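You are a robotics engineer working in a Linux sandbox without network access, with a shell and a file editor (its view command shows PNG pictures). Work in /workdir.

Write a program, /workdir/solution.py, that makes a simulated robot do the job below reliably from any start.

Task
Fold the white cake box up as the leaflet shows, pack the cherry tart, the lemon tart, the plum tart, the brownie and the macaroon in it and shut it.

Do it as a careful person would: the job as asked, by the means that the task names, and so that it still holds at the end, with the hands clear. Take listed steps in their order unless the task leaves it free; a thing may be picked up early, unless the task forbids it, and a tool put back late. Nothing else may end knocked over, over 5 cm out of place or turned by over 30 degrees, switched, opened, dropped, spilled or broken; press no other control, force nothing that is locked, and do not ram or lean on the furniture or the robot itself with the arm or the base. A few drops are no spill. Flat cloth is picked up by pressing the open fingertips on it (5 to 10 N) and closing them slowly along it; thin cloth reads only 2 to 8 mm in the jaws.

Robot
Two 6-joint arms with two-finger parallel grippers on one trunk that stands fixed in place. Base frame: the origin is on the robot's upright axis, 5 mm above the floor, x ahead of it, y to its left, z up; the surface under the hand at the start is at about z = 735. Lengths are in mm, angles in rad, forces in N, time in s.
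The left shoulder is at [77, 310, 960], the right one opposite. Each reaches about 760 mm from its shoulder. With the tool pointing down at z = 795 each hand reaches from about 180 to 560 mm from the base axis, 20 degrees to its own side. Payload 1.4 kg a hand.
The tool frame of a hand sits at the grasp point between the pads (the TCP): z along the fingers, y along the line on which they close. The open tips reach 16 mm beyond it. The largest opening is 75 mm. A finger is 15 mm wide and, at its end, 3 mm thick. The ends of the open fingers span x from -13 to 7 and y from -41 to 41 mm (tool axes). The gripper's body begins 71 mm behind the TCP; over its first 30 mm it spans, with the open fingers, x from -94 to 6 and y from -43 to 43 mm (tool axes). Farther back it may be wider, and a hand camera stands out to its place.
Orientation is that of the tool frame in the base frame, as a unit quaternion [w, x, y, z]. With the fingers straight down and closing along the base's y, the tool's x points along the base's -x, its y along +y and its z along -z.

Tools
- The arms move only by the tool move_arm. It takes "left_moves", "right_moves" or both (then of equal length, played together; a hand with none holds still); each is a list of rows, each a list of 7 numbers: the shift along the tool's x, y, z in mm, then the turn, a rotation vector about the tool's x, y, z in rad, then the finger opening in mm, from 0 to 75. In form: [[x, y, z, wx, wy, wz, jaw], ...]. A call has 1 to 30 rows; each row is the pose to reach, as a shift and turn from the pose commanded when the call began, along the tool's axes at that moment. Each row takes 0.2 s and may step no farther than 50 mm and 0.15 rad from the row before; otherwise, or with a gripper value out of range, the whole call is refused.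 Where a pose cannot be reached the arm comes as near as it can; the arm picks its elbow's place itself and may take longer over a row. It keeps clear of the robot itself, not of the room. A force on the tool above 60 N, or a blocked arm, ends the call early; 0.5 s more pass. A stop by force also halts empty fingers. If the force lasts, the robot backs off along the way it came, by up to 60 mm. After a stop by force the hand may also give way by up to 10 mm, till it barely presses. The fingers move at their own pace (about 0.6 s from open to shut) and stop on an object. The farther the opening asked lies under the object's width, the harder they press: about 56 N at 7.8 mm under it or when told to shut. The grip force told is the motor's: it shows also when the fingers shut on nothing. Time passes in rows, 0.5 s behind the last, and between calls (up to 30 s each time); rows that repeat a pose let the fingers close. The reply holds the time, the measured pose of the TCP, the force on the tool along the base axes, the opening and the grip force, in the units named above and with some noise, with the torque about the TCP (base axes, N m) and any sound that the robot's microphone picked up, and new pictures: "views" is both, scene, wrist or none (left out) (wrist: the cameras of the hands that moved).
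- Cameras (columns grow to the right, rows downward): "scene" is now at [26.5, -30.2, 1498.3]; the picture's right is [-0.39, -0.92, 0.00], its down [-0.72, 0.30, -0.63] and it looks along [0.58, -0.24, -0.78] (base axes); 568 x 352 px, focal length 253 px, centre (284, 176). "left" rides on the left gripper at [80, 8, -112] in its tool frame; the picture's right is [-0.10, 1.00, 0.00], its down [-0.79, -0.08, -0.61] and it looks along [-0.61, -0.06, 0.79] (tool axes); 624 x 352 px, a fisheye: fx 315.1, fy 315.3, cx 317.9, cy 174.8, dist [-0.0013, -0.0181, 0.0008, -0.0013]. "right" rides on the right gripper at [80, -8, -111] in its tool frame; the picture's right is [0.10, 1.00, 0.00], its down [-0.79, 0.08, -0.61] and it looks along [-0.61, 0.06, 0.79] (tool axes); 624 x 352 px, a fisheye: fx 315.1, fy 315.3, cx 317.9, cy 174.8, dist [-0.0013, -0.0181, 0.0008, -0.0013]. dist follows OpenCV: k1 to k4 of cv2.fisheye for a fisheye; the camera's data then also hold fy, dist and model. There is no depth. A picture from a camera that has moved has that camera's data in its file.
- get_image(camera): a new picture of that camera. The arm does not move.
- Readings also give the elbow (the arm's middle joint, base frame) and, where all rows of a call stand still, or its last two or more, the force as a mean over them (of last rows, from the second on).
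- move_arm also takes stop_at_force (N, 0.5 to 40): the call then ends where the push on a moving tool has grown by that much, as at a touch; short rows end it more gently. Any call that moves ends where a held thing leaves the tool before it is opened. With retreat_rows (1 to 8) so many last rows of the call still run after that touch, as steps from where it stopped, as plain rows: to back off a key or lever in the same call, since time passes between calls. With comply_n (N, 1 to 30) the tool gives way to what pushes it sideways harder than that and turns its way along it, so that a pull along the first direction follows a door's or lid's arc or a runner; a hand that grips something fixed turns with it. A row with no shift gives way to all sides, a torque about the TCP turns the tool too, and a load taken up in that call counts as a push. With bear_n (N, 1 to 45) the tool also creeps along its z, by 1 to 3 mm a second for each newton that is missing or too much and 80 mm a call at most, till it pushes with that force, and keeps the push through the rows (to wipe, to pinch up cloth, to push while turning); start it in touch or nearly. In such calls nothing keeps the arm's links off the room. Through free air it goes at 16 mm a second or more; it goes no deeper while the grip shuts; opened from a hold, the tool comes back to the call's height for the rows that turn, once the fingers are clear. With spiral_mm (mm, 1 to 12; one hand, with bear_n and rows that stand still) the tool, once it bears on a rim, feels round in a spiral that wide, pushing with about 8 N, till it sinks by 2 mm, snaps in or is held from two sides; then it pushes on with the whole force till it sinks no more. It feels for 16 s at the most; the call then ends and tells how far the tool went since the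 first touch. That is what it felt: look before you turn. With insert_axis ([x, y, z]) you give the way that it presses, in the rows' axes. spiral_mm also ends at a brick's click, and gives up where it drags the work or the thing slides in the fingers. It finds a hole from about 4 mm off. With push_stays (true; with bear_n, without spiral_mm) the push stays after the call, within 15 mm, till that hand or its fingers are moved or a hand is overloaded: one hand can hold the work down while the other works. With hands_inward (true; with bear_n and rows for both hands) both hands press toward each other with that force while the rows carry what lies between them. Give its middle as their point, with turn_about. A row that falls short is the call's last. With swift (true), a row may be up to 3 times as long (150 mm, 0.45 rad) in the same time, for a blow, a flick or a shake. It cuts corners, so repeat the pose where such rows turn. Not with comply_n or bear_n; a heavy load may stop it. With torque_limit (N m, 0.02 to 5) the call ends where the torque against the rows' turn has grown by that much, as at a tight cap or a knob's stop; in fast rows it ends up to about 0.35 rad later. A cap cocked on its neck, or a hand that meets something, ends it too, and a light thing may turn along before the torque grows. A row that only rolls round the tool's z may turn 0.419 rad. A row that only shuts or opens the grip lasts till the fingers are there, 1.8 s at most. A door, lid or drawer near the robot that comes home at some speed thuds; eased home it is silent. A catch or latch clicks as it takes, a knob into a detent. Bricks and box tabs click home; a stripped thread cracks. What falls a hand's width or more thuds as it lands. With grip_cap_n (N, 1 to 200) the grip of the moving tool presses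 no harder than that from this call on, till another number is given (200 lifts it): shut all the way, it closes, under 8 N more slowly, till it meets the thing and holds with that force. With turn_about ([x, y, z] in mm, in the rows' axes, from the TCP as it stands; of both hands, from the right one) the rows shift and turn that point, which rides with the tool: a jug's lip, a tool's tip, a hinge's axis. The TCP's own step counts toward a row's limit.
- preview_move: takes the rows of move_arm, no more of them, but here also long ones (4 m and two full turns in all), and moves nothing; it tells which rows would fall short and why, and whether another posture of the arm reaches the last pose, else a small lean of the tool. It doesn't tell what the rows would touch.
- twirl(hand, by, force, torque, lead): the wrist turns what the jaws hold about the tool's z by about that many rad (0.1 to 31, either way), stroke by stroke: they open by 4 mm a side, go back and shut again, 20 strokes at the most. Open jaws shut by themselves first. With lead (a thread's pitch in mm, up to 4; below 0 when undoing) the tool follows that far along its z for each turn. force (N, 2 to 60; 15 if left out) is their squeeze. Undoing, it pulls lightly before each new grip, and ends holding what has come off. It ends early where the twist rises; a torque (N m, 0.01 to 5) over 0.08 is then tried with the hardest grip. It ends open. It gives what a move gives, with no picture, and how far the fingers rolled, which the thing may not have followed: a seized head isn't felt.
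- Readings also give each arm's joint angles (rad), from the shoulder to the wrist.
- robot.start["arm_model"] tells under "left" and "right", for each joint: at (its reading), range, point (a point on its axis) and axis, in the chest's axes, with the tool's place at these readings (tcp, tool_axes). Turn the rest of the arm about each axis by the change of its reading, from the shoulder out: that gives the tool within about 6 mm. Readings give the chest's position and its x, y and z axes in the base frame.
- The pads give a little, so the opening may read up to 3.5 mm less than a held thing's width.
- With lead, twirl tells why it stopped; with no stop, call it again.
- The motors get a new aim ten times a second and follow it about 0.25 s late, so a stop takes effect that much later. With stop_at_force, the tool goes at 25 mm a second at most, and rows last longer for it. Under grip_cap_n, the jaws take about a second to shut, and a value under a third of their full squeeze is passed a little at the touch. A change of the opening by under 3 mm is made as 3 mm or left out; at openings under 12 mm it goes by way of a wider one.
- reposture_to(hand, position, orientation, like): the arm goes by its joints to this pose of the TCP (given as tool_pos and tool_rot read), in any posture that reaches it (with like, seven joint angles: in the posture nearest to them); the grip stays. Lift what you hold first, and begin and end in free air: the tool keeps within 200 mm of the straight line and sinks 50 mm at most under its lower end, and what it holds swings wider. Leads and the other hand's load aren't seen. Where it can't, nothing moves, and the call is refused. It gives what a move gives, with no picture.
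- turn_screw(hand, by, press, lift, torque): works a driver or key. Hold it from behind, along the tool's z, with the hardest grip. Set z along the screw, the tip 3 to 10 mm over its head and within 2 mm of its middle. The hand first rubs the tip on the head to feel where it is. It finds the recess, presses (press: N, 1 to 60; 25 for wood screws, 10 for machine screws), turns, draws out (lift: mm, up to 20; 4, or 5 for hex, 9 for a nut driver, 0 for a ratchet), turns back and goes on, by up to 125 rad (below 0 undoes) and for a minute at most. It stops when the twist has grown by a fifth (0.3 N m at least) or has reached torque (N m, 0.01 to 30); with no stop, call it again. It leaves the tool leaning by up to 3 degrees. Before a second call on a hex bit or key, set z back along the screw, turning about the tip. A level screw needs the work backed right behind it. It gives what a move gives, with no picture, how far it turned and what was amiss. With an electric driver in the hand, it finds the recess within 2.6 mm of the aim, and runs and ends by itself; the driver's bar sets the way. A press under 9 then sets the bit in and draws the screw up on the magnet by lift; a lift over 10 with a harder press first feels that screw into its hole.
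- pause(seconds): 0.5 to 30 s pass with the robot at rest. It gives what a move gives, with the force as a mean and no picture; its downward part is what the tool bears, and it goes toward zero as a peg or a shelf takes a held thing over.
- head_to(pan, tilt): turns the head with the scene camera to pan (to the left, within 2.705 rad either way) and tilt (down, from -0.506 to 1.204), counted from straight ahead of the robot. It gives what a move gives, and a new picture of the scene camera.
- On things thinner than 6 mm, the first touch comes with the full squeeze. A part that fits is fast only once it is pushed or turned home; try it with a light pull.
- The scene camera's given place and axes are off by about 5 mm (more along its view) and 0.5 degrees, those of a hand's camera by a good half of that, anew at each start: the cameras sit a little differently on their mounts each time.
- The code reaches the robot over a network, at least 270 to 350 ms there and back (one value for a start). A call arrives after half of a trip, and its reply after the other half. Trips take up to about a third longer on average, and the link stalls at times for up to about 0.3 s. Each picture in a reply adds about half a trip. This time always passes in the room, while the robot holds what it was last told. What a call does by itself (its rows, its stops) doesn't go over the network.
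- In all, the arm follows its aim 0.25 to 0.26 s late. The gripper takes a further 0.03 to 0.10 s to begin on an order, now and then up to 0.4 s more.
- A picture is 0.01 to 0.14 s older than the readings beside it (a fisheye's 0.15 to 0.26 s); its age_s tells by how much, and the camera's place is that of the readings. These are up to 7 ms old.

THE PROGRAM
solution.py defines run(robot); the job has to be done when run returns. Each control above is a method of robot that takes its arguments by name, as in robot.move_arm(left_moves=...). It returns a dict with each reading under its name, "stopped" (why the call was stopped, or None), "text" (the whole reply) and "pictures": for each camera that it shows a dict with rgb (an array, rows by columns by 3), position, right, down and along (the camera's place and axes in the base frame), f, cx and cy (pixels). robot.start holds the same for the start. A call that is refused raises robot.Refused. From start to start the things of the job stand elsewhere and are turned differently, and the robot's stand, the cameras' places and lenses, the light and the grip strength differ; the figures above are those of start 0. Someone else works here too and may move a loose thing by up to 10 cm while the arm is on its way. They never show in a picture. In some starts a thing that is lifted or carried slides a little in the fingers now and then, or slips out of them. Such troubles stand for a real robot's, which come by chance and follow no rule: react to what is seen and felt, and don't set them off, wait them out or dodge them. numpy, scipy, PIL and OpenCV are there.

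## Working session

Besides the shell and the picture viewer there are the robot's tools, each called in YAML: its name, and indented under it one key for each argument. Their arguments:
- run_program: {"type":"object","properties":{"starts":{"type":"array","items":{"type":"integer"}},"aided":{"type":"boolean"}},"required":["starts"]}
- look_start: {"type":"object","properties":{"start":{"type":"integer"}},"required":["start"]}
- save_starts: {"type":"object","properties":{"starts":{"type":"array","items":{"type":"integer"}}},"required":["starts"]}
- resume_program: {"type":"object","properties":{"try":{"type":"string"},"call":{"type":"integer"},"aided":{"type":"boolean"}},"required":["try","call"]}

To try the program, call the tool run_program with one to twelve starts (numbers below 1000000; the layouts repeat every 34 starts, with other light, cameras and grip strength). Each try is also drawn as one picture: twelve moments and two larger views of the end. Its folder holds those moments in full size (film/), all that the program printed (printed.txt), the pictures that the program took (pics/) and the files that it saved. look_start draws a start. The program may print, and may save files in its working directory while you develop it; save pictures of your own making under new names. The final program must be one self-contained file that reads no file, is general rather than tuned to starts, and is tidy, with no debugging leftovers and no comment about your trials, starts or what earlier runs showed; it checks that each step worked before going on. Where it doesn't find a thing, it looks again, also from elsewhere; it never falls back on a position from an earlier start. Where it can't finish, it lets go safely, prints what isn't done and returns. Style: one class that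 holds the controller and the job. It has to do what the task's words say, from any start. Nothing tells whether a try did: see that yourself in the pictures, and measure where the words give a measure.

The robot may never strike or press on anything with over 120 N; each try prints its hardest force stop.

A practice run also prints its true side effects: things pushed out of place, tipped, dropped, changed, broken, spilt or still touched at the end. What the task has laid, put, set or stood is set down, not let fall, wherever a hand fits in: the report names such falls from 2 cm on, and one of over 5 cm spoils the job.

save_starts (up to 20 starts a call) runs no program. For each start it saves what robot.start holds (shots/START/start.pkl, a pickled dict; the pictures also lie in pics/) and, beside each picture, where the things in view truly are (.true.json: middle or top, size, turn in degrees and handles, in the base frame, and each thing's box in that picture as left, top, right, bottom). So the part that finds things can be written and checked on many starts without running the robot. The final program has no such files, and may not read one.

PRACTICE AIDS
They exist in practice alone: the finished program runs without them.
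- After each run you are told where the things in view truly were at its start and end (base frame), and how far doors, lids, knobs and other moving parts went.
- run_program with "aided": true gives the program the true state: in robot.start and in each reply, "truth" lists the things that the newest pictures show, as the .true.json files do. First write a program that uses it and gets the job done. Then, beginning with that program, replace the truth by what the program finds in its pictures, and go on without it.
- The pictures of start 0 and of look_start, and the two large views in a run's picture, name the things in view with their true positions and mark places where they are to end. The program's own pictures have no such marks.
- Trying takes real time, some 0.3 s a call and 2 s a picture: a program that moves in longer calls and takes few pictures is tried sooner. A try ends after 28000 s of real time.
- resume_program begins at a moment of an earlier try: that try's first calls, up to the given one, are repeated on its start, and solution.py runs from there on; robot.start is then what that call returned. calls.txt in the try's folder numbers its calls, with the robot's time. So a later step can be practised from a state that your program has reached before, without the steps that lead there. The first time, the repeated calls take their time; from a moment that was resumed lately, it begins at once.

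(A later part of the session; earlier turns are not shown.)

```bash
cd /workdir; cat dev/p4_fold.py
```

```text
    # ------------------------------------------------------------------ placing fingers at a crease

    def crease(self, name, along=0.):
        """A frame on the underside of a panel's crease: x along it, y away from the parent, z up from the parent."""
        parent, point, away, _ = PANELS[name]
        R = np.array([[away[1], -away[0], 0], [*away, 0], UP]).T
        return self.box() @ self.panel_poses()[parent] @ pose(R, [*point, 0]) @ pose(p=[along, 0, 0])

    @staticmethod
    def fingertip(frame, stance, point, tilt, jaw, force=(0, 0), offset=0.):
        """The end of the fingers at a point (out, up) from a crease, exerting a force (out, up) there.

        The jaws close across the crease, and the tilt raises the outer finger. The offset tells how far
        outward from the middle of the jaws the point lies.
        """
        R = about([1, 0, 0], tilt)
        point, force = np.array([stance.along, *point]), frame[:3, 1:3] @ force
        M = (frame @ pose(R @ about([0, 1, 0], -stance.flip * stance.pitch), point + .1 * abs(stance.pitch) * R[:, 2])
             @ pose(np.diag([-stance.flip, stance.flip, -1.]), [0, -offset, 0]) @ pose(p=-TIP))
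        return Way(M, float(np.clip(jaw, 0, 75)), np.r_[force, np.cross(apply(frame, point) - M[:3, 3], force)])

    def astride(self, frame, stance, inset, tilt, jaw, height=0., press=0.):
        """The inner fingertip on the card inside a crease, the outer one beyond it."""
        return self.fingertip(frame, stance, (-inset - 2.5, CARD + height), tilt, jaw, (0, -press), -jaw / 2 - 2.5)

    @staticmethod
    def stances(hands, alongs, pitches):
        """All stances of these kinds, those from early in each list first."""
        stances = [Stance(*kind) for kind in product(hands, (1, -1), alongs, pitches)]
        return sorted(stances, key=lambda s: 3 * hands.index(s.hand) + .7 * alongs.index(s.along) + 2 * pitches.index(s.pitch))

    def hover(self, hand, make):
        """Brings a hand to the waypoint that make() gives and looks, till the box is seen to have stayed."""
        for _ in range(4):
            way = make()
            self.see(self.travel(hand, way.pose, way.jaw, hold=2, views='both', grip=200))
            if np.linalg.norm(gap(way.pose, make().pose) * [1, 1, .3, 100, 100, 100]) < 15:
                return
        raise Trouble('the box keeps moving')

    # ------------------------------------------------------------------ bending a flap against a braced finger

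    def profile(self, name):
        """Length and angle of a flap out to the corner that a finger takes; how far out and up the flap reaches."""
        poses = self.panel_poses()
        to_crease = inverse(self.crease(name)) @ self.box()
        chain = {'top': ('top', 'inner'), 'front': ('front', 'top', 'inner')}.get(name, (name,))
        ends = [apply(to_crease @ poses[part], [*(np.add(PANELS[part][1], LENGTH[part] * np.array(PANELS[part][2]))), CARD / 2])
                for part in chain]
        y, z = ends[int(name == 'top' or name == 'front' and self.angle(name) < FLAT)][1:] - [0, CARD / 2]
        return np.hypot(y, z), np.degrees(np.arctan2(z, y)), max(0., *(end[1] for end in ends)), max(end[2] for end in ends)

    @staticmethod
    def stroke(length, inset, start, target):
        """Tilts, jaw openings and flap angles of a stroke.

        The hand first rolls the flap up without sliding on its edge; if the flap is then steep enough
        to slide, the jaws close on to the target.
        """
        def edge(angle, tilt):
            """The opening at which the outer finger touches the flap, and how far up the finger its edge lies."""
            root = polar(CARD / 2, angle - 90 - tilt) + polar(inset + 2.5, -tilt) + polar(CARD / 2, -90 - tilt)
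            end = root + polar(length, angle - tilt)
            at_tip = root[0] + (end[0] - root[0]) * np.clip(-root[1] / (end[1] - root[1] + 1e-9), 0, 1)
            return max(end[0], at_tip if angle > 90 else 0) - 2.5, end[1]

        first = -np.degrees(np.arctan2(CARD, length + inset + 6)) if start < FLAT else 0.
        path, angle, grip = [], start, edge(start, first)[1]
        for tilt in np.linspace(first, TILT, 9):
            while angle < min(target, 88 + tilt) and edge(angle + .5, tilt)[1] <= grip:
                angle += .5
            path.append((tilt, edge(angle, tilt)[0], angle))
        if angle > STEEP:
            path += [(TILT, edge(step, TILT)[0], step) for step in np.linspace(angle, target, int(abs(target - angle) / 9) + 2)[1:]]
        return path

    def flap_stance(self, name):
        frame, points = self.crease(name), self.obstacles(box=False)

        def room(stance):
            at = partial(self.astride, frame, stance, 36)
            ways = [self.astride(frame, stance, 22, -4, 75, press=PRESS), at(TILT, 18, press=PRESS),
                    at(TILT, 60, press=PRESS), at(0, 75, 75)]
            return self.room(stance.hand, ways, points)

        alongs = {'side': (0, -25, 25, -50, 50), 'wing': (0, -25, 25), 'flap': (0, -25, 25)}.get(name[:4], (0,))
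        return self.roomiest(self.stances(('right', 'left'), alongs, (0, 12, -12, 22)), room)

    def side_stance(self, pick):
        """Of the sides still to be folded, the one that pick (max or min) takes by its room."""
        names = sorted(('sideR', 'sideL'), key=self.angle)
        plans = {name: self.flap_stance(name) for name in names[:1 + int(self.angle(names[1]) < 74)]}
        name = pick(sorted(plans, reverse=True), key=lambda each: min(plans[each][0], AMPLE))
        return plans[name][0], (name, plans[name][1])

    def balance(self, hand, at, tilt):
        """Rolls the pressing hand till both fingertips bear on what is under them."""
        step, last = 1.8, 0
        for _ in range(6):
            force, moment = self.reading[hand + '_ft_force'][2], 1000 * np.array(self.reading[hand + '_moment'])
            axis = unit(gap(at(0, 75).pose, at(10, 75).pose)[3:])
            off = moment @ axis / (75 * max(force, 10)) + .07
            step /= 2 if off * last < 0 else 1
            if abs(off) < .2 or step < .5:
                break
            tilt, last = tilt + step * np.clip(off, -.6, .6), off
            self.move(**{hand: [at(tilt, 75, press=PRESS)]}, hold=1)
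        return tilt

    def bend(self, name, stance, target):
        """One stroke on a flap, which stays held. Returns the angle planned and the maker of the waypoints."""
        def plan():
            length, start, extent, height = self.profile(name)
            inset = min(48. if name == 'front' else 36., 68 - extent)
            path = self.stroke(length, inset, max(0., start), target + start - self.angle(name))
            at = partial(self.astride, self.crease(name), stance, inset)
            return path, at, at(0, 75, max(height + 20, 58))

        hand = stance.hand
        if np.linalg.norm(gap(self.goal[hand].pose, plan()[2].pose) * [1, 1, .3, 100, 100, 100]) > 25:
            self.hover(hand, lambda: plan()[2])
        path, at, above = plan()
        tilt = 1.3 * path[0][0]
        ways = [above, at(tilt, 75, 5), at(tilt, 75, -1)._replace(speed=30), at(tilt, 75, press=PRESS)]
        ways = [way._replace(speed=way.speed or 100) for way in ways]
        if tilt:
            self.move(**{hand: ways}, hold=1)
            tilt, ways = self.balance(hand, at, tilt), []
        _, last_jaw, last_angle = path[-1]
        reached = last_angle - path[0][2] + self.angle(name)
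        through, flat = reached > target - 3, self.angle(name) < FLAT
        for k, (step, jaw, angle) in enumerate([(tilt, *path[0][1:])] * 4 + path[1:]):
            pinch = jaw - (9 + flat * step / 4) * (angle < last_angle - 5 or not through)
            ways.append(at(step, 75 if flat and k < 4 else jaw, press=PRESS)._replace(jaw=float(np.clip(pinch, last_jaw * through, 75))))
        self.move(**{hand: ways}, speed=45, hold=8 if through else 1, grip=19 if flat else 13)
        return reached, at

    def unbend(self, hand, at, height):
        """Lets a bent flap go, rises and takes pictures."""
        jaw = self.reading[hand + '_gripper_width']
        ways = [at(TILT - 4, min(jaw + 15, 75), press=PRESS), at(TILT / 2, min(max(jaw + 15, 65), 75), press=PRESS / 2),
                at(0, 75, press=8), at(0, 75, 3), at(0, 75, height)]
        return self.move(**{hand: ways}, speed=90, hold=2, grip=200, views='both')

    def fold_flap(self, name, stance):
        """Strokes a flap till it is seen to rest steeply enough."""
        target, enough = FOLDS[name.rstrip('RL')]
        self.calibrate(stance.hand)
        self.park(OTHER[stance.hand])
        for _ in range(6):
            if self.angle(name) < enough:
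                reached, at = self.bend(name, stance, target)
                reply = self.unbend(stance.hand, at, 90 if name == 'front' else 65)
                self.loosen(**{name: (max(self.angle(name), SET * (min(reached, 145) - FLEX)), 8)})
                self.see(reply, name)
        if self.angle(name) < enough:
            raise Trouble('a flap springs back too far')

    # ------------------------------------------------------------------ holding the card down

    def holding(self, hold, height=0., press=0.):
        """Both open fingertips on the card, or at a height above it."""
        frame = self.box() @ pose(about(UP, hold.heading), [hold.u, hold.v, CARD])
        return self.fingertip(frame, Stance(hold.hand, -1, 0, hold.pitch), (0, height), 0, 75, (0, -press))

    def hold_down(self, hold):
        at = partial(self.holding, hold)
        self.hover(hold.hand, lambda: at(65))
        self.move(**{hold.hand: [at(65), at(6), at(-1)._replace(speed=30), at(0, PRESS)]}, speed=100, hold=1)

    def lift_off(self, hand):
        """Stops pressing, opens the jaws if they grip, and parks the hand."""
        way, width = self.goal[hand], self.reading[hand + '_gripper_width']
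        jaw = min(width + 18, 75.) if width > 3 else way.jaw
        if way.push.any() or jaw > way.jaw + 3:
            self.move(**{hand: [way._replace(jaw=jaw), way._replace(jaw=jaw, push=way.push / 6), Way(way.pose, jaw)]}, hold=1)
        self.park(hand)

    # ------------------------------------------------------------------ the ears

    def ear_ways(self, name, stance):
        """The back of the inner finger hooks the ear round, the jaws pinch it to its side wall and let it go."""
        side = PANELS[name][0]
        frame, sense = self.crease(side), -np.prod(np.sign(PANELS[name][1]))
        flare = LENGTH[side] * np.cos(np.radians(np.clip(self.angle(side), 75, 90)))

        def at(inner, outer, beyond, height=12):
            return self.astride(frame, stance._replace(along=sense * (83.2 + beyond)), inner, 0, inner + outer, height)

        pinch, end = 6.5 if name.startswith('bear') else 22.5, 52 - .3 * stance.pitch
        path = finer([(-17 - flare, 29 + flare, end), (2 - flare, 10 + flare, end), (16, 10 + flare, end - 6),
                      (28, 10 + flare, end - 21), (33, 9 + flare, 5), (28, 4, -18), (pinch, 1.5, -28)], 3)
        away = finer([path[-1], (30, 2, -24), (52, 2, -20)], 3)
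        return (at(*path[0], 62), [at(*point) for point in path],
                [at(*point) for point in away] + [at(52, 16, -20), at(52, 16, -20, 62), at(37, 38, 5, 75)])

    def ear_stances(self, name):
        """A stance at the ear for one hand, and a hold on the card for the other."""
        points, ways, holds = self.obstacles(box=False), {}, {}
        aside = -45 * np.sign(PANELS[name][1][0])
        places = {'left': (-60, -115) if name.startswith('bear') else (-162,),
                  'right': (190,) if name.startswith('bear') else (60, 115)}
        for hand, heading in zip(HANDS, (-90, 90)):
            options = [Hold(hand, u, v, heading + turn, pitch)
                       for pitch, u, v, turn in product((38, 25), (0, aside), places[hand], (0, -30, 30)) if v > -160 or not turn]
            holds[OTHER[hand]] = options
        alone, chosen = {}, {}

        def hold_room(stance, hold):
            held = self.holding(hold, 0, PRESS)
            if hold not in alone:
                alone[hold] = self.room(hold.hand, [held, self.holding(hold, 65)], points)
            return min(alone[hold], self.room(stance.hand, ways[stance], points, held) - 8) if alone[hold] > 0 else alone[hold]

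        def room(stance):
            above, sweep, away = self.ear_ways(name, stance)
            ways[stance] = [away[-3], away[-1], *sweep[::6], above]
            least = self.room(stance.hand, ways[stance], points)
            if least > 0:
                least, chosen[stance] = self.roomiest(holds[stance.hand], partial(hold_room, stance))
            return least

        least, stance = self.roomiest(self.stances(('right', 'left'), [0], (20, 30, 10)), room)
        return least, (chosen.get(stance), stance)

    def fold_ear(self, name, choice):
        hold, stance = choice
        hand, enough = stance.hand, 85 if name.startswith('bear') else 66
        for each in HANDS:
            self.calibrate(each)
        self.park(hand)
        self.hold_down(hold)
        for _ in range(3):
            if self.angle(name) < enough:
                self.hover(hand, lambda: self.ear_ways(name, stance)[0])
                above, sweep, away = self.ear_ways(name, stance)
                self.move(**{hand: [above] + sweep}, speed=60, hold=5, grip=10)
                reply = self.move(**{hand: away}, speed=80, hold=2, grip=200, views='both')
                self.loosen(**{name: (enough + 8, 8)})
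                self.see(reply, PANELS[name][0], name)
        if self.angle(name) < enough:
            raise Trouble('an ear springs back too far')
        self.park(hand)
        self.lift_off(hold.hand)

    # ------------------------------------------------------------------ the front wall

    def roll_ways(self, stance):
        """With the outer fingertip braced at the front wall's foot, the inner one levels the inner wall and rolls it over."""
        frame = self.crease('front')

        def at(lean, jaw, foot=(4, 0), force=(0, 0)):
            return self.fingertip(frame, stance, foot, -lean, jaw, force, jaw / 2 + 2.5)

        level = [at(62, 60, (32, 8)), at(62, 60, (8, 1)), at(62, 60, force=(-5, -8)),
                 *(at(*point, force=(-12, -12)) for point in finer([(62, 60), (51, 57), (42, 60)], 3)), at(42, 60, force=(-8, -20))]
        path = finer([(42, 60), (35, 54), (30, 47), (26, 39), (22, 31), (17, 23)], 3)
        return at(56, 60, (62, 40)), level, [at(*point, force=(-5, -30)) for point in path]

    def upright(self, stance):
        """The room and the stance for the same hand when it stands upright over the front wall."""
        return self.roomiest([stance._replace(pitch=stance.pitch + more) for more in (0, 8, 16, 24)], lambda option: min(
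            self.ease(stance.hand, self.fingertip(self.crease('front'), option, (-4, z), 0, 40)) for z in (4, 70)))

    def roll_stances(self):
        """Stances of the hand that holds the front wall up and of the one that rolls the inner wall over."""
        frame, points = self.crease('front'), self.obstacles(box=False)

        def room(pair):
            holder, roller = pair
            at = partial(self.astride, frame, holder, 34)
            held = at(TILT + 4, 52, press=PRESS)
            least = self.room(holder.hand, [held, at(0, 75, press=PRESS), at(0, 75, 90)], points)
            if least < 0:
                return least
            above, _, roll = self.roll_ways(roller)
            return min(least, self.room(roller.hand, [above, *roll[::5]], points, held), self.upright(roller)[0])

        return self.roomiest([(holder, roller) for roller in self.stances(['left'], (45, -45), (0, 12, 24))
                              for holder in self.stances(['right'], [-50 * np.sign(roller.along)], (12, 0, 22))], room)

    def roll_down(self, holder, roller):
        """One hand holds the front wall up while the other rolls the inner wall down over the ears, and stays there."""
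        hand = roller.hand
        self.park(hand)
        _, held = self.bend('front', holder, FOLDS['front'][0])
        self.loosen(front=(82, 6), fearR=(93, 6), fearL=(93, 6))
        above = self.roll_ways(roller)[0]
        self.see(self.travel(hand, above.pose, above.jaw, hold=2, views='both'), 'front', 'top')
        if self.angle('front') < 68:
            raise Trouble('the front wall is not held up')
        above, level, roll = self.roll_ways(roller)
        back = partial(self.astride, self.crease('front'), holder, 48, TILT)
        rep(self,'left','front',*WATCH)
        self.move(**{hand: [above] + level}, speed=60, hold=1); rep(self,'left','front',*WATCH)
        self.move(**{holder.hand: [held(TILT, 66, press=PRESS), held(TILT, 66, press=3), held(TILT, 70, 2), back(75, 2),
                                   back(75, press=PRESS), back(60, press=PRESS)]}, speed=50, hold=2, grip=10); rep(self,'left','front',*WATCH)
        self.move(**{hand: roll}, speed=45, hold=2, grip=40); rep(self,'left','front',*WATCH)
        self.move(**{holder.hand: [back(75, press=PRESS), back(75, press=6), back(75, 4), held(TILT, 75, 70)]}, speed=80, grip=200); rep(self,'left','front',*WATCH)
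        self.loosen(**LOCKED)
        self.park(holder.hand)

    def squeeze_home(self, stance):
        """The jaws, astride the double wall, squeeze it and rock it till its tabs have reached their slots."""
        hand, at = stance.hand, partial(self.fingertip, self.crease('front'), stance)
        low, high = (-3.4, 7), (-3.4, 70)
        self.move(**{hand: [at((-8, 5), -3, 22, (0, -5)), *[at(low, -3, 0, (0, -3))] * 4]}, speed=40, grip=200); rep(self,'left','front',*WATCH)
        for _ in range(3):
            if self.reading[hand + '_gripper_width'] > 12:
                rocking = ((-7, 5), (-7, 5), (0, 15), (10, 20), (10, 20), (10, 20), (0, 5))
                self.move(**{hand: [at(low, tilt, 0, (0, -press)) for tilt, press in rocking]}, speed=45, hold=1); rep(self,'left','front',*WATCH)
        reply = self.move(**{hand: [at(low, 0, 0), *[at(low, 0, 40)] * 3, at(high, 0, 40)]}, speed=80, hold=2, views='both'); rep(self,'left','front',*WATCH)
        self.see(reply, 'front', 'inner')

    def press_home(self):
        """Both fingertips press on the top of the double wall till its tabs click."""
        points = self.obstacles(box=False)
        holds = [Hold(hand, 0, -81, heading, pitch) for pitch in (10, 20, 30) for hand in HANDS for heading in (-90, 90)]
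        room, hold = self.roomiest(holds, lambda option: self.room(option.hand, [self.holding(option, 41, PRESS), self.holding(option, 72)], points))
        if room < 0:
            raise Trouble('the top of the front wall is out of reach')
        at = partial(self.holding, hold)
        self.park(OTHER[hold.hand])
        self.hover(hold.hand, lambda: at(72))
        self.move(**{hold.hand: [at(72), at(47), at(41)._replace(speed=25), at(41, PRESS)]}, speed=70, hold=3)
        if self.clicks < 2:
            self.move(**{hold.hand: [at(41, 44)]}, hold=4)
        self.see(self.move(**{hold.hand: [at(41), at(72)]}, speed=70, hold=2, views='both'))

    def double_wall(self, pair):
        """Rolls the inner wall down, if it is not, and locks its tabs in the floor."""
        def down():
            return self.angle('front') + self.angle('top') + self.angle('inner') > 245

        holder, roller = pair
        stance = self.upright(roller)[1]
        if down():
            self.park(holder.hand)
            self.hover(roller.hand, lambda: self.fingertip(self.crease('front'), stance, (-8, 70), 0, 46))
            self.move(**{roller.hand: [self.fingertip(self.crease('front'), stance, (-8, z), 0, 46) for z in (70, 8)]}, speed=80)
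        else:
            self.roll_down(holder, roller)
        self.squeeze_home(stance)
        if self.clicks < 2 and not down():
            raise Trouble('the inner wall did not stay down')
        self.loosen(**LOCKED)
        self.press_home()
        if self.clicks < 2:
            raise Trouble('the tabs did not click home')
        self.rims = self.rim_points(locked=True)

    # ------------------------------------------------------------------ the back wall

    def raise_ways(self, wing, stance):
        """A hand takes the lid by a wing, swings it up about the back crease, lets it back to where it rests and leaves."""
        hinge, frame = self.crease('back'), self.crease(wing)

        def at(angle, lift=0., jaw=0., height=11.):
            swung = hinge @ pose(about([1, 0, 0], max(0., angle - self.angle('back')))) @ inverse(hinge) @ frame
            return self.fingertip(swung, stance, (0, height), 0, jaw, (0, lift))

        swing = finer([(0, 0), (12, 7), (28, 7), (56, 4), (85, 4), (85, 4), (60, 2), (35, 0)], 3)
        return [at(0, 0, 40, 62), at(0, 0, 40), *[at(0)] * 5], [at(*point) for point in swing], [*[at(35, 0, 36)] * 4, at(35, 0, 36, 70)]

    def raise_stances(self):
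        """A hold on the floor for the left hand, and a wing with a stance at it for the right one."""
        points, chosen = self.obstacles(box=False), {}

        def room(option):
            take, swing, leave = self.raise_ways(*option)
            least = self.room('right', [take[0], *swing[::6], leave[-1]], points)
            if least > 0:
                aside = -30 * np.sign(PANELS[option[0]][1][0])
                holds = [Hold('left', aside, v, heading, pitch) for v in (40, 25) for pitch in (30, 38) for heading in (-90, -60, -120)]
                own, chosen[option] = self.roomiest(holds, lambda hold: self.room(
                    'left', [self.holding(hold, 0, PRESS)], points, swing[12]) if self.ease('left', self.holding(hold, 65)) > 0 else -1)
                least = min(least, own)
            return least

        options = [(wing, Stance('right', flip, 9 * side, flip * side * backward))
                   for backward in (33, 24) for wing, side in (('wingR', 1), ('wingL', -1)) for flip in (1, -1)]
        least, option = self.roomiest(options, room)
        return least, (chosen.get(option), option)

    def raise_back(self, choice):
        hold, option = choice
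        self.park('right')
        self.hold_down(hold)
        self.hover('right', lambda: self.raise_ways(*option)[0][0])
        take, swing, leave = self.raise_ways(*option)
        self.move(right=take + swing, speed=60, grip=30)
        reply = self.move(right=leave, speed=80, hold=2, grip=200, views='both')
        self.loosen(back=(35, 8))
        self.see(reply, 'back')
        if self.angle('back') + self.angle('lid') < 27:
            raise Trouble('the back wall did not come up')
        self.park('right')
        self.lift_off('left')
```

```bash
cd /workdir; python3 dev/tips.py 068_25 left front 225 236 back lid flap wingR wingL; python3 dev/tips.py 068_26 left front 226 238 back lid flap wingR wingL;  python3 dev/tips.py 068_26 right back 226 238 back lid flap; cat dev/ov.py
```

```text
225 shut [[2, 27], [4, 25]] -45 goal [[2, 25], [3, 24]] -45 F [-1.  1.  1.] w 0.0 g 41.9 {'lid': 0, 'flap': 58}
226 shut [[2, 27], [4, 25]] -45 goal [[2, 25], [3, 24]] -45 F [-2.  2.  1.] w 0.0 g 42.6 {'back': 81, 'lid': 6, 'wingR': 86, 'wingL': 85}
227 shut [[3, 26], [5, 24]] -45 goal [[2, 25], [3, 24]] -45 F [-2.  0.  1.] w 0.0 g 41.6 {'back': 91, 'lid': 49, 'flap': 58, 'wingR': 86}
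228 shut [[27, 130], [29, 128]] -45 goal [[26, 132], [28, 130]] -45 F [ 0.  1. -1.] w 0.0 g 42.6 {'back': 91, 'lid': 49, 'flap': 58, 'wingR': 86}
229 shut [[-13, 77], [-12, 76]] -44 goal [[-10, 83], [-9, 82]] -45 F [ 2. -1. -1.] w 0.0 g 42.2 {'back': 91, 'lid': 50, 'flap': 58, 'wingR': 86}
230 shut [[-24, 67], [-23, 65]] -46 goal [[-17, 67], [-15, 66]] -45 F [-1.  1.  0.] w 0.0 g 42.6 {'back': 91, 'lid': 50, 'flap': 58}
231 shut [[-23, 46], [-21, 44]] -46 goal [[-15, 46], [-14, 45]] -45 F [-1.  0.  0.] w 0.0 g 43.1 {'back': 91, 'lid': 50, 'flap': 58}
232 shut [[-14, 40], [-12, 39]] -44 goal [[-15, 46], [-14, 45]] -45 F [ 0.  4. -0.] w 0.0 g 42.1 {'back': 91, 'lid': 65, 'flap': 45}
233 shut [[-14, 31], [-12, 30]] -42 goal [[-30, 44], [-29, 43]] -45 F [1. 4. 3.] w 0.0 g 42.4 {'back': 89, 'lid': 79, 'flap': -42}
234 shut [[25, 101], [26, 99]] -43 goal [[20, 111], [21, 110]] -45 F [-0.  0. -4.] w 0.0 g 42.3 {'back': 91, 'lid': 76, 'flap': -32}
235 shut [[12, 105], [14, 104]] -45 goal [[11, 111], [12, 110]] -45 F [ 3. -1. -0.] w 0.0 g 42.5 {'back': 90, 'lid': 73, 'flap': -1, 'wingR': 87}
236 park [[408, 242], [485, 243]] 0 goal [[407, 242], [484, 242]] 0 F [1. 0. 0.] w 75.0 g 0.1 {'back': 46, 'lid': 39, 'flap': -1, 'wingR': 87}
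226 shut [[1, 26], [3, 24]] -45 goal [[2, 25], [3, 24]] -45 F [-3.  2.  1.] w 0.0 g 43.5 {'lid': 0, 'flap': 52}
227 shut [[1, 26], [3, 24]] -45 goal [[2, 25], [3, 24]] -45 F [-3.  1.  2.] w 0.0 g 43.1 {'back': 72, 'lid': 6, 'flap': 52, 'wingR': 86, 'wingL': 88}
228 shut [[5, 24], [7, 22]] -44 goal [[2, 25], [3, 24]] -45 F [-3.  2.  2.] w 0.0 g 42.9 {'back': 91, 'lid': 46, 'flap': 52, 'wingR': 86}
229 shut [[23, 130], [24, 128]] -45 goal [[20, 131], [22, 130]] -45 F [-0.  0. -1.] w 0.0 g 43.5 {'back': 91, 'lid': 46, 'flap': 52, 'wingR': 86}
230 shut [[-11, 84], [-9, 82]] -46 goal [[-10, 83], [-9, 82]] -45 F [-1.  2.  3.] w 0.0 g 43.6 {'back': 88, 'lid': 72, 'flap': 76, 'wingR': 87}
231 shut [[-9, 72], [-7, 70]] -46 goal [[-3, 67], [-1, 66]] -45 F [-1.  2.  1.] w 0.0 g 43.8 {'back': 85, 'lid': 79, 'flap': 74, 'wingR': 87}
232 shut [[-14, 67], [-12, 65]] -45 goal [[-16, 67], [-15, 66]] -45 F [2. 3. 2.] w 0.0 g 43.6 {'back': 85, 'lid': 78, 'flap': 96, 'wingR': 87}
233 shut [[-24, 45], [-22, 43]] -46 goal [[-15, 46], [-14, 45]] -45 F [-3.  1.  1.] w 0.0 g 43.1 {'back': 83, 'lid': 69, 'flap': 57, 'wingR': 87}
234 shut [[-15, 40], [-13, 38]] -44 goal [[-15, 46], [-14, 45]] -45 F [-2.  4.  0.] w 0.0 g 42.5 {'back': 91, 'lid': 68, 'flap': 44, 'wingR': 87}
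235 shut [[-15, 33], [-14, 32]] -42 goal [[-30, 44], [-29, 43]] -45 F [-1.  4.  5.] w 0.0 g 43.6 {'back': 86, 'lid': 85, 'flap': -51, 'wingR': 87}
236 shut [[24, 103], [26, 102]] -44 goal [[20, 111], [21, 110]] -45 F [ 0. -1. -2.] w 0.0 g 42.7 {'back': 87, 'lid': 85, 'flap': -8, 'wingR': 87}
237 shut [[14, 108], [16, 106]] -45 goal [[14, 112], [16, 110]] -45 F [-0. -0. -1.] w 0.0 g 43.1 {'back': 52, 'lid': 50, 'flap': -7, 'wingR': 86, 'wingL': 88}
238 park [[443, 246], [520, 246]] 0 goal [[440, 249], [517, 249]] 0 F [1. 1. 1.] w 75.1 g 0.2 {'back': 52, 'lid': 50, 'flap': -7, 'wingR': 86, 'wingL': 88}
226 shut [[248, 116], [288, 50]] -60 goal [[247, 116], [286, 49]] -60 F [-0. -0. -0.] w 75.1 g 0.0 {'lid': 0, 'flap': 52}
227 shut [[33, 123], [72, 56]] -60 goal [[32, 123], [71, 56]] -60 F [0. 2. 3.] w 75.1 g 0.0 {'back': 72, 'lid': 6, 'flap': 52}
228 shut [[-29, 63], [10, -3]] -58 goal [[-34, 69], [5, 2]] -60 F [-2.  5. 19.] w 74.5 g 0.1 {'back': 91, 'lid': 46, 'flap': 52}
229 shut [[-25, 63], [15, -3]] -58 goal [[-30, 69], [9, 2]] -60 F [-2.  4. 20.] w 74.3 g 0.1 {'back': 91, 'lid': 46, 'flap': 52}
230 shut [[-24, 62], [15, -3]] -58 goal [[-30, 69], [9, 2]] -60 F [-0.  4. 20.] w 73.6 g 0.0 {'back': 88, 'lid': 72, 'flap': 76}
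231 shut [[-37, 62], [2, -3]] -58 goal [[-42, 69], [-4, 2]] -60 F [-0.  3. 20.] w 73.6 g 0.1 {'back': 85, 'lid': 79, 'flap': 74}
232 shut [[-38, 62], [1, -3]] -58 goal [[-43, 69], [-5, 2]] -60 F [-1.  4. 20.] w 73.6 g 0.0 {'back': 85, 'lid': 78, 'flap': 96}
233 shut [[-38, 62], [1, -3]] -58 goal [[-43, 69], [-5, 2]] -60 F [ 1.  5. 20.] w 74.0 g 0.1 {'back': 83, 'lid': 69, 'flap': 57}
234 shut [[-49, 57], [7, 4]] -42 goal [[-63, 54], [-5, 3]] -41 F [-0. 12. 21.] w 75.1 g 0.4 {'back': 91, 'lid': 68, 'flap': 44}
235 shut [[-59, 49], [-2, -2]] -41 goal [[-63, 54], [-5, 3]] -41 F [-3.  4. 18.] w 74.2 g 0.1 {'back': 86, 'lid': 85, 'flap': -51}
236 shut [[-60, 48], [-2, -2]] -40 goal [[-63, 54], [-5, 3]] -41 F [-2.  4. 18.] w 74.3 g 0.0 {'back': 87, 'lid': 85, 'flap': -8}
237 shut [[39, 185], [93, 130]] -45 goal [[39, 186], [94, 131]] -45 F [-1.  0. -1.] w 75.1 g 0.0 {'back': 52, 'lid': 50, 'flap': -7}
238 park [[39, 185], [93, 130]] -45 goal [[39, 186], [94, 131]] -45 F [ 1. -0. -0.] w 75.1 g 0.0 {'back': 52, 'lid': 50, 'flap': -7}
"""ov.py cols scale run:cam:call ... : pictures with the filter's overlay (state after the call's look); cam in capitals: no overlay"""
import sys; sys.path.insert(0,'/workdir/dev')
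from logs import *
import solution as S
class R: pass
def at(L,n,after=True):
    rb=R(); rb.start=L[0][1]; st=S.__dict__.pop('STATE',None); s=S.Dev(rb); by={e['n']:(r,e) for _,r,e in L if e}
    s.__dict__.update(copy.deepcopy(by[n+1][1]['pre'])); s.goal={h:S.Way(*g) for h,g in s.goal.items()}; r,e=by[n]
    if not after: s.x,s.P,_,s.mount=copy.deepcopy(e['see'])
    s.log=[('',r,{})]
    return s,r,e
if __name__=='__main__':
    ims=[];lab=[];C={}; k=float(sys.argv[2])
    for a in sys.argv[3:]:
        run,c,ns=a.split(':'); run=runs(run.replace('_','_start'))[0]; L=C.setdefault(run,None) or load(run); C[run]=L
        for n in map(int,ns.split(',')):
            s,r,e=at(L,n)
            for cc,p in r['pictures'].items():
                if cc[0] in c.lower():
                    im=s.overlay(cc,p) if cc[0] in c else cv2.resize(p['rgb'],None,fx=2,fy=2,interpolation=cv2.INTER_CUBIC)
                    if cc=='scene':
                        u,v=(2*S.project(p,S.apply(S.inverse(s.camera(cc,p)),S.apply(s.box(),[0,30,0])))).astype(int); u=np.clip(u,240,896); v=np.clip(v,135,569); im=im[v-135:v+135,u-240:u+240]
                    ims.append(cv2.resize(im,(int(624*k),int(352*k)),interpolation=cv2.INTER_AREA)); lab.append(f'{run[9:]} {cc[0]}{n}')
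    sheet(ims,int(sys.argv[1]),'/tmp/a.png',1,lab)
```

```bash
cd /workdir; rm -f /tmp/*.png; python3 dev/ov.py 3 1 068_26:lrs:229 068_26:lrs:231 068_26:lrs:232 068_26:lrs:237
```

```text
(no output)
```

View /tmp/a.png

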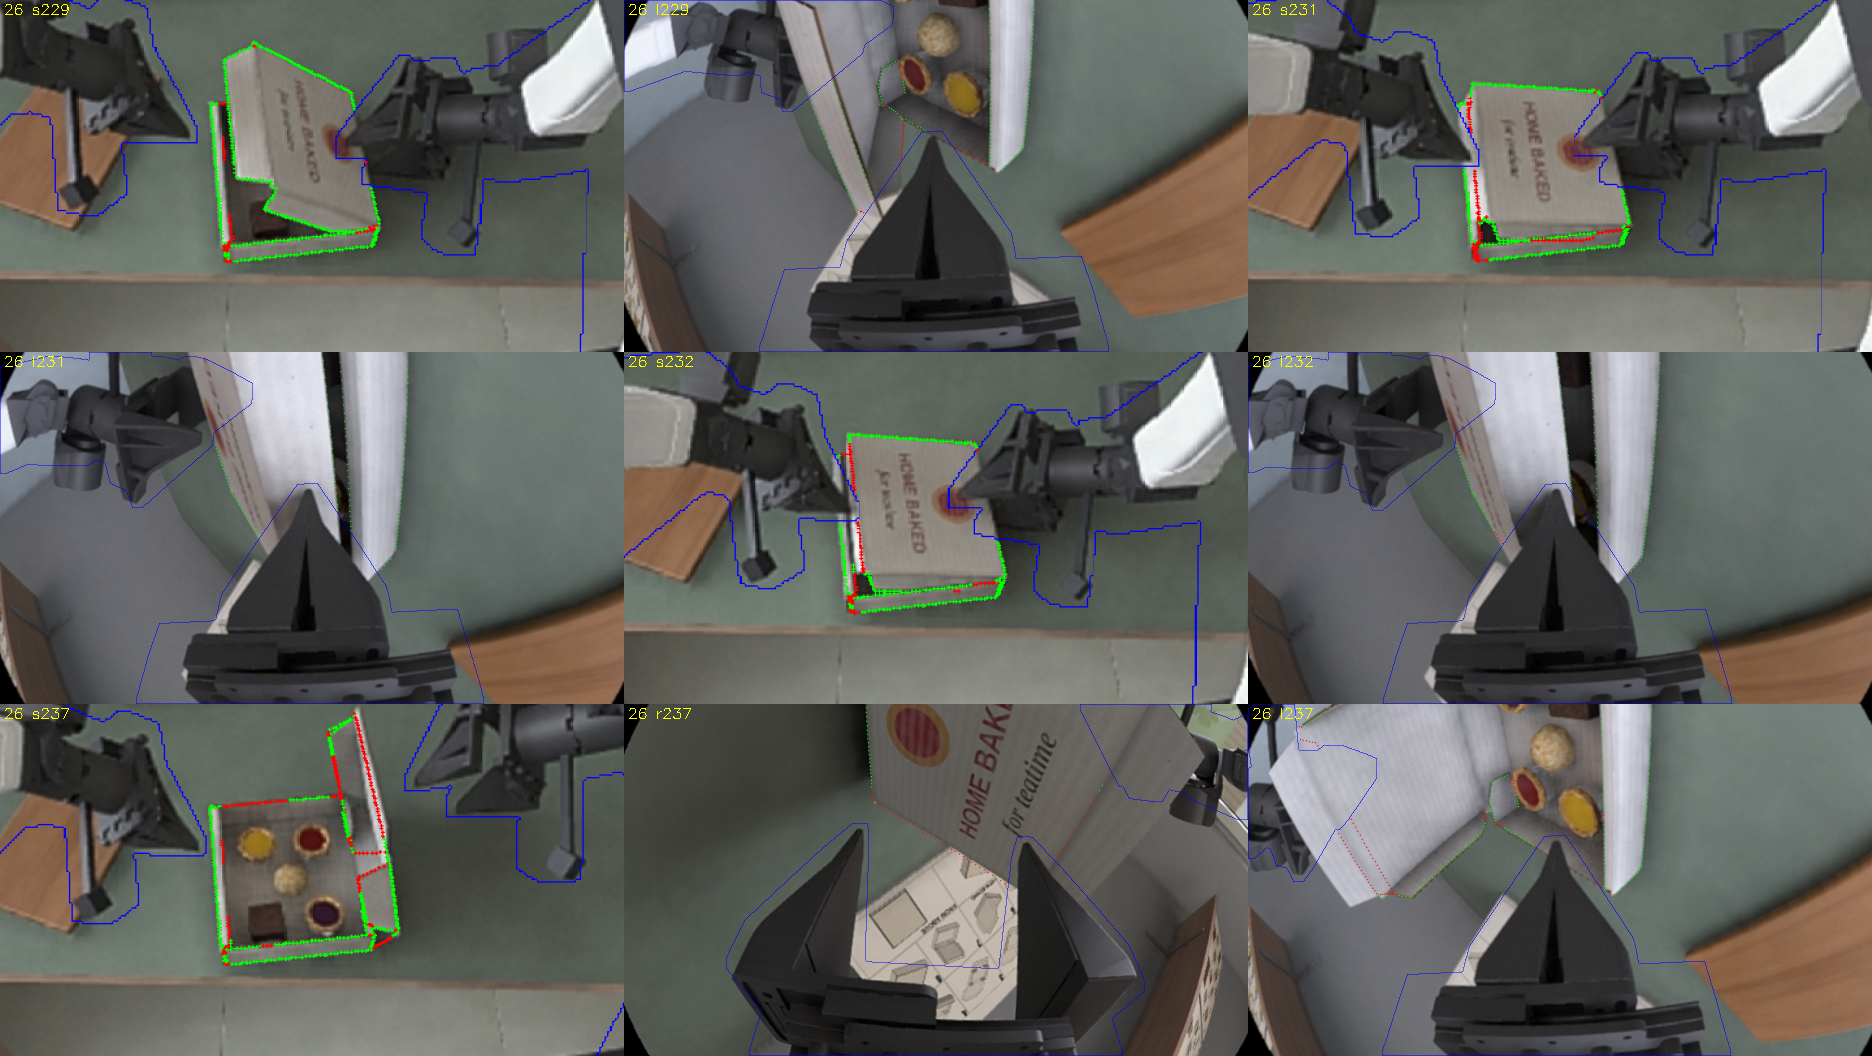

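```bash
cd /workdir; sed -n 1,112p dev/p6_pack.py; cat dev/e_part.py; cat dev/t_see.py
```

```text
    # ------------------------------------------------------------------ finding the pastries

    def learn_white(self, view):
        """Notes the colour in which a camera shows the empty floor of the box."""
        floor = apply(self.box(), self.skin['floor'])[None, :, :2]
        rgb, shown = self.from_above(view, floor, self.x[2] + CARD)
        if shown.mean() > .3:
            self.white.setdefault(view[0], np.median(rgb[shown], 0))

    def looks(self, view, kind):
        """For each pixel its colour, and how much that is like a pastry's: from -1 to 1, and 0 where it is hidden."""
        name, picture, _, mask = view
        red, green, blue = np.log((cv2.GaussianBlur(picture['rgb'].astype(np.float32), (0, 0), .7) + 8) / (self.white[name] + 8)).T
        colour = np.array([red - green, green - blue, (red + green + blue) / 3]).T
        odds = {each: (1 + (((colour - mean) / spread) ** 2).sum(2) / 12) ** -7.5 / np.prod(spread)
                for each, (mean, spread) in COLOURS.items()}
        likeness = ((2 * odds[kind] + sum(odds[each] for each in IN_GLARE.get(kind, ()))) / (sum(odds.values()) + .02) - 1) * (1 - mask)
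        return np.dstack([colour, np.pad(likeness[1:-1, 1:-1], 1)]).astype(np.float32)

    def spot(self, view, kind, places):
        """How well a pastry shows at the best of the places (x, y, z, yaw), and that place made exact."""
        looks, camera = self.looks(view, kind), self.camera(*view[:2])

        def pixels(points):
            return project(view[1], apply(inverse(camera), points))

        def merits(spots, near):
            face = PASTRIES[kind].face @ about(UP, near[3]).T
            rim = face[ConvexHull(pixels(near[:3] + face), qhull_options='QJ').vertices]
            rim, middle = finer([*rim, rim[0]], 32 // len(rim) or 1)[1:], (rim.max(0) + rim.min(0)) / 2
            rings = np.array([sample(looks, pixels(spots[:, None] + middle + scale * (rim - middle)))
                              for scale in (.35, .7, .86, .95, 1.05, 1.14, 1.3, 1.6)])
            patch = (rings[:4, ..., 3] - rings[4:, ..., 3]).mean((0, 2)) / 2
            edge = np.linalg.norm((rings[3] - rings[4]) * [2, 2, 1, 0], axis=2)
            return patch * (.6 + .8 * (edge / (edge + .5)).mean(1))

        likeness = sample(cv2.blur(looks[..., 3], (5, 5)), pixels(places[None, :, :3] + PASTRIES[kind].face.mean(0)))[0]
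        places = places[np.argsort(-likeness)[:1500]]
        best = places[merits(places[:, :3], np.median(places[:30], 0)).argmax()]
        axes = np.array([[1, 0, 0], [0, 1, 0], 3 * unit(best[:3] + 15 * UP - camera[:3, 3]) * (view[0] != 'scene')])
        level, shifts = best[2], np.array(list(product((0, -1, 1, -2, 2), repeat=3))) @ axes
        for size in (3, 1.5, 1.5, .7):
            spots, trials = best[:3] + size * shifts, []
            for turn in range(-4, 5) if kind == 'brownie' else [0]:
                near = best + [0, 0, 0, 3.5 * size * turn]
                merit = merits(spots, near) - ((spots[:, 2] - level) / 30) ** 2
                trials.append((merit.max(), np.r_[spots[merit.argmax()], near[3]]))
            merit, best = max(trials, key=lambda trial: trial[0])
        return merit, best

    def contents(self):
        """Points all over the pastries that are in the box."""
        return apply(self.box(), np.vstack([np.zeros((0, 3)), *self.packed.values()]))

    @staticmethod
    def pastry_points(kind, place):
        return apply(pose(about(UP, place[3]), place[:3]), filled(PASTRIES[kind].body))

    def in_box(self, places):
        return np.all(np.abs((places[..., :2] - self.x[:2]) @ self.box()[:2, :2]) < PANELS['floor'][3][1], -1)

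    def note_pastry(self, kind, place):
        self.loose.pop(kind, None)
        if self.in_box(place):
            self.packed[kind] = apply(inverse(self.box()), self.pastry_points(kind, place))
        else:
            self.loose[kind] = place

    def find_pastries(self, view):
        """Looks all over the table for the pastries that are not yet known to be in the box."""
        level = self.x[2] + np.where(self.in_box(GRID), CARD, BOARD * self.board)
        places, self.loose = np.dstack([GRID, level, 0 * level])[::2, ::2][self.table[::2, ::2] > 0], {}
        for kind in PASTRIES:
            if kind not in self.packed:
                taken = np.vstack([self.contents(), *(self.pastry_points(*item) for item in self.loose.items())])
                merit, place = self.spot(view, kind, places[cdist(places[:, :2], taken[::3, :2]).min(1, initial=99) > 12])
                if merit > .17:
                    self.note_pastry(kind, place)

    def find_near(self, hand, reply, kind, place):
        """Finds a pastry exactly in a hand's picture, close to where it should be."""
        places = np.array([[dx, dy, 0, 0] for dx, dy in product(range(-36, 37, 4), repeat=2)]) + place
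        merit, found = self.spot(self.views({hand: reply['pictures'][hand]})[0], kind, places)
        if merit < .3 or np.linalg.norm(found[:2] - place[:2]) > 25:
            raise Trouble(f'the {kind} is not where it was')
        self.note_pastry(kind, found)

    # ------------------------------------------------------------------ packing

    @staticmethod
    def gripping(grasp, height=0., jaw=0.):
        R = about(UP, grasp.heading) @ about([0, 1, 0], -grasp.pitch) @ np.diag([-1., 1, -1])
        point = np.add(grasp[:3], [*polar(-grasp.short, grasp.heading), 11 + grasp.pitch / 12 + height])
        return Way(pose(R, point) @ pose(p=5 * UP - TIP), float(jaw))

    def carrying(self, start, end):
        """Waypoints that take a held pastry up from one grasp and across to above another."""
        return [self.gripping(Grasp(*grasp)._replace(z=self.x[2] + CARRY)) for grasp in np.linspace(start, end, 7)]

    @staticmethod
    def grasps(hand, place, pitch, short, step):
        """Grasps at a place (x, y, z, yaw), a step apart in heading; those that point away from the shoulder first."""
        out = place[:3] - SHOULDER[hand]
        natural = np.degrees(np.arctan2(out[1], out[0]))
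        turns = np.arange(-180, 180, step) + (place[3] - natural) % step
        return [Grasp(*place[:3], natural + turn, pitch, short) for turn in sorted(turns, key=abs) if abs(turn) < 110]

    def grasp_room(self, hand, grasp, jaw, points):
        """The room for a hand at a pastry, where little has to do."""
        ways = [self.gripping(grasp, height, jaw) for height in (0, 25, 55)]
        return 3.5 * min(self.room(hand, ways, points), apply(ways[0].pose, np.vstack(BODY))[:, 2].min() - self.x[2])
def exp(s):
    steps=CakeBoxPacker.steps(s); names=[t.what for t in steps]
    a=[i for i,n in enumerate(names) if FROM in n][0]; b=[i for i,n in enumerate(names) if TO in n][0]
    for i in range(a,b+1):
        try: steps[i].do(s.make_room(steps[i:]))
        except Trouble as t: s.failed(steps[i],t); break
"""t_see.py RUN_START:call[:names] ... replays looks"""
import sys; sys.path.insert(0,'/workdir/dev')
from ov import *
import time
for a in sys.argv[1:]:
    run,ns,*names=a.split(':'); L=load(runs(run.replace('_','_start'))[0])
    for n in map(int,ns.split(',')):
        s,r,e=at(L,n,after=False); ch=names[0].split(',') if names else e['see'][2]; t=time.time()
        try: q=S.CakeBoxPacker.see(s,r,*ch); q=q[0].sum()/q[1].sum()
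        except S.Trouble: q=0
        print(run,n,f'{q:.2f}',*(f"{k} {s.angle(k):.0f}/{s.truth[k]['now']:.0f}{'' if s.tt[k]==n else '?'}" for k in ch),f'{time.time()-t:.0f}s')
```

```bash
cd /workdir; cat > dev/p7_shut.py <<'E'

    # ------------------------------------------------------------------ shutting

    def behind(self, stance, point, lean=60, force=(0, 0), finger=1):
        """The lower (1) or upper (-1) fingertip of a wide open hand at a point (out, up) from the back crease."""
        return self.fingertip(self.crease('back'), stance, point, -lean, 75, force, finger * 37.5)

    def before(self, stance, point):
        """The tip of a shut hand at a point (out, up) from the front crease."""
        return self.fingertip(self.crease('front'), stance, point, -45, 0)

    def on_lid(self, stance, rise, flap=None, force=(0, 0)):
        """The inner fingertip on the lid as it rises from its hinge; the outer one on the flap at an angle, or else clear of it."""
        inner = np.array(LID_HINGE) + polar(LENGTH['lid'] - 30, rise) + polar(CARD / 2, rise + 90)
        span = np.array([70, 0]) if flap is None else (
            polar(30, rise) - polar(CARD / 2, rise + 90) + polar(20, rise - flap) + polar(CARD / 2, rise - flap + 90))
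        jaw = np.hypot(*span)
        return self.fingertip(self.crease('front'), stance, inner, np.degrees(np.arctan2(*span[::-1])), jaw, force, -jaw / 2)

    def lid_ways(self, stance):
        """The upper finger swings the lid over while the lower one comes to stand behind the box; the hand leaves."""
        at = partial(self.behind, stance)
        arc = finer([(190, np.clip(self.angle('back') + .8 * self.angle('lid') - 8, 23, 62)), (170, 62), (80, 90)], 5)
        swing = [at(polar(*arc[0]) + [70, z], finger=-1) for z in (40, 0)] + [at(polar(*point), finger=-1) for point in arc]
        swing += [at((18, 8), force=(-1.5, 0)), at((2, 5), force=(-2, -1.5)), at((2, 2), force=(-2, -4))._replace(speed=30),
                  at((2, 2), force=(-2, -18))]
        return swing, [at((2, 2)), at((20, 30)), at((50, 90), 50), at((90, 130), 45)]

    def shut_stances(self):
        points, chosen = self.obstacles(box=False), {}

        def front_ways(front):
            return [self.before(front, (12, 24)), self.before(front, (25, 150)),
                    self.on_lid(front, 60), self.on_lid(front, 8, 97), self.on_lid(front, -2)]

        def room(rear):
            swing, leave = self.lid_ways(rear)
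            least = self.room('right', [*swing[::3], swing[-1], leave[-1]], points)
            if least > 0:
                own, chosen[rear] = self.roomiest(self.stances(['left'], (0, 25, -25), (8, 0, 18, 28)),
                                                  lambda front: self.room('left', front_ways(front), points, swing[-1]))
                least = min(least, own)
            return least

        least, rear = self.roomiest(self.stances(['right'], (0, 25, -25), (12, 0, 22)), room)
        return least, (chosen.get(rear), rear)

    def is_shut(self):
        return self.angle('back') > 80 and abs(self.angle('back') + self.angle('lid') - 182) < 5

    def tuck(self, stance):
        """One finger brings the lid down while the other bends the flap, till that has gone in behind the front wall."""
        def on_flap():
            tips = TIP + np.outer([-.5, .5], [0, self.reading['left_gripper_width'], 0])
            return max(map(tuple, apply(inverse(self.crease('front')) @ self.tool('left'), tips)[:, 1:]))

        at = partial(self.on_lid, stance)
        self.move(left=[at(rise) for rise in range(60, 19, -10)] + [
            at(rise, flap, (-push, -.6)) for rise, flap, push in finer([(19, 38, 0), (18, 56, .5), (15, 102, 3.5)], 4)], speed=60, grip=200); rep(self,'left','front','back','lid','flap')
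        for push in np.arange(3.5, 9):
            reply = self.move(left=[at(15, 102, (-push, -.8))], speed=40, hold=3, views='both')
            self.loosen(8, 2, back=(86, 2), lid=(79, 3), flap=(92, 12))
            self.see(reply); rep(self,'left','front','back','lid','flap')
            if on_flap()[0] < -13.5:
                break
        else:
            raise Trouble('the flap did not bend far enough')
        self.move(left=[at(11, 104, (-push, -1.5)), at(8, 100, (-push, -2))], speed=30, hold=3); rep(self,'left','front','back','lid','flap')
        if on_flap()[1] > 52:
            raise Trouble('the flap did not go in behind the front wall')
        self.move(left=[at(7, flap, (0, -1.5)) for flap in (85, 65, 45, 25)], speed=50); rep(self,'left','front','back','lid','flap')
        self.move(left=[at(6, None, (0, -1.5)), at(-2, None, (0, -6))], speed=50, hold=3); rep(self,'left','front','back','lid','flap')
        self.move(left=[at(-2), at(20)], speed=60); rep(self,'left','front','back','lid','flap')

    def shut(self, choice):
        """One hand swings the lid over and stops the box; the other tucks the flap in and presses the lid home."""
        front, rear = choice
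        at = partial(self.before, front)
        if self.is_shut():
            return
        self.park(*HANDS)
        self.hover('right', lambda: self.lid_ways(rear)[0][0])
        self.hover('left', lambda: at((25, 60)))
        self.move(left=[at((12, 24)), at((2, 24))], speed=60, hold=1)
        swing, leave = self.lid_ways(rear)
        self.move(right=swing, speed=60, hold=2)
        self.loosen(back=(90, 2), lid=(max(46, self.angle('lid')), 6))
        self.move(left=[at((10, 26)), at((30, 70)), at((25, 150)), at((-10, 190))], speed=100)
        self.tuck(front)
        self.loosen(back=(87, 2), lid=(95, 2), flap=(84, 5))
        self.see(self.move(right=leave, left=[at((60, 130))], speed=80, hold=8, views='both'), 'back', 'lid')
        if not self.is_shut():
            raise Trouble('the lid does not stay down')
E
python3 - <<'E'
import re
p='/workdir/dev/p0_head.py'; s=open(p).read()
s=s.replace("SLOTS = [[","LID_HINGE = (-175, 42.5)\nSLOTS = [[")
open(p,'w').write(s)
E
dev/part.sh 068_26 222 'shut the lid' 'shut the lid'
```

```text
(no output)
```

resume_program:
  try: "068_start26"
  call: 222
  aided: true

```text
start 26: the program ran to its end; ended at 1069 s after 14 calls; force stops 0; side effects: none; picture: runs/069_start26/film.png
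truly, at the start (base frame, mm): white cake box middle [478.0, -201.0, 739.0], turned -165.0 degrees; cherry tart middle [501.0, 255.0, 760.0], turned 151.0 degrees; white cake box inside top [478.0, -203.0, 740.0], turned -165.0 degrees; lemon tart middle [570.0, 216.0, 760.0], turned -172.0 degrees; plum tart middle [640.0, 176.0, 760.0], turned -135.0 degrees; brownie middle [495.0, 173.0, 761.0], turned 159.0 degrees; macaroon middle [573.0, 128.0, 762.0], turned 151.0 degrees; white cake box right front ear middle [337.0, -125.0, 739.0], turned to 0.0 degrees (shut 90.0, open 0.0); white cake box wall top middle [445.0, -74.0, 739.0], turned to -0.0 degrees (shut 90.0, open 0.0); white cake box inner wall middle [439.0, -52.0, 739.0], turned to 0.0 degrees (shut 90.0, open 0.0); white cake box front wall middle [451.0, -98.0, 739.0], turned to -0.0 degrees (shut 90.0, open 0.0); white cake box right side middle [365.0, -231.0, 739.0], turned to 0.0 degrees (shut 90.0, open 0.0); white cake box right back ear middle [392.0, -334.0, 739.0], turned to 0.0 degrees (shut 90.0, open 0.0); white cake box left front ear middle [564.0, -67.0, 739.0], turned to 0.0 degrees (shut 90.0, open 0.0); white cake box back wall middle [505.0, -305.0, 739.0], turned to -0.0 degrees (shut 90.0, open 0.0); white cake box left side middle [591.0, -172.0, 739.0], turned to 0.0 degrees (shut 90.0, open 0.0)
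truly, at the end (base frame, mm): white cake box middle [451.0, -71.0, 739.0], turned -178.0 degrees; cherry tart middle [501.0, -104.0, 751.0], turned 111.0 degrees; white cake box inside top [451.0, -72.0, 740.0], turned -178.0 degrees; lemon tart middle [499.0, -37.0, 751.0], turned 132.0 degrees; plum tart middle [398.0, -112.0, 751.0], turned -131.0 degrees; brownie middle [393.0, -42.0, 752.0], turned -174.0 degrees; macaroon middle [452.0, -76.0, 753.0], turned 155.0 degrees; white cake box right lid wing middle [361.0, -156.0, 851.0], turned to 85.9 degrees (shut 90.0, open 0.0); white cake box lid middle [455.0, -167.0, 851.0], turned to 49.0 degrees (shut 90.0, open 0.0); white cake box lid flap middle [453.0, -137.0, 937.0], turned to 56.8 degrees (shut 90.0, open 0.0); white cake box right back ear middle [381.0, -157.0, 759.0], turned to 88.9 degrees (shut 90.0, open 0.0); white cake box back wall middle [455.0, -170.0, 755.0], turned to 51.6 degrees (shut 90.0, open 0.0)
truly, parts that move: white cake box right front ear turns from 90 (shut) to 0 (open) degrees: 0 at the start, -20.1 to 148.9 on the way, 89.5 at the end; white cake box wall top turns from 90 (shut) to 0 (open) degrees: -0 at the start, -0.1 to 118.2 on the way, 80.8 at the end; white cake box inner wall turns from 90 (shut) to 0 (open) degrees: 0 at the start, 0 to 108 on the way, 98.1 at the end; white cake box front wall turns from 90 (shut) to 0 (open) degrees: -0 at the start, -0.1 to 92.2 on the way, 89.3 at the end; white cake box right side turns from 90 (shut) to 0 (open) degrees: 0 at the start, 0 to 145.4 on the way, 89.6 at the end; white cake box right back ear turns from 90 (shut) to 0 (open) degrees: 0 at the start, -20.4 to 172 on the way, 88.9 at the end; white cake box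 left front ear turns from 90 (shut) to 0 (open) degrees: 0 at the start, -19.2 to 148.1 on the way, 89.5 at the end; white cake box back wall turns from 90 (shut) to 0 (open) degrees: -0 at the start, -1.6 to 90.7 on the way, 51.6 at the end
```

```bash
cd /workdir; dev/nt.sh 069_26 | sed 's/ERR top [0-9/]* ERR inner [0-9/]*//'
```

```text
222 SHUT THE LID (l+1/-25/28 r-1/0/22) room 33 cpu 0
224 see 0.56 
230 [[-54, 85], [-20, 69]] -25 F [3. -0. -0.] w 34.6 g 1.4 [86, 82, 72] [455.0, -95.0, 739.0] 0
231 see 0.70 moved [10.7 -3.5 8.1] ERR flap 83/72
231 [[-46, 83], [-13, 67]] -28 F [1. 2. 0.] w 34.6 g 1.2 [86, 82, 72] [455.0, -95.0, 739.0] 0
232 [[-44, 81], [-12, 62]] -31 F [-4. 10. 12.] w 34.6 g 0.8 [86, 83, 74] [455.0, -95.0, 739.0] 0
232 FAIL the flap did not go in behind the front wall ['shut:1841', 'tuck:1822']
236 END t 1069 cpu 3
```

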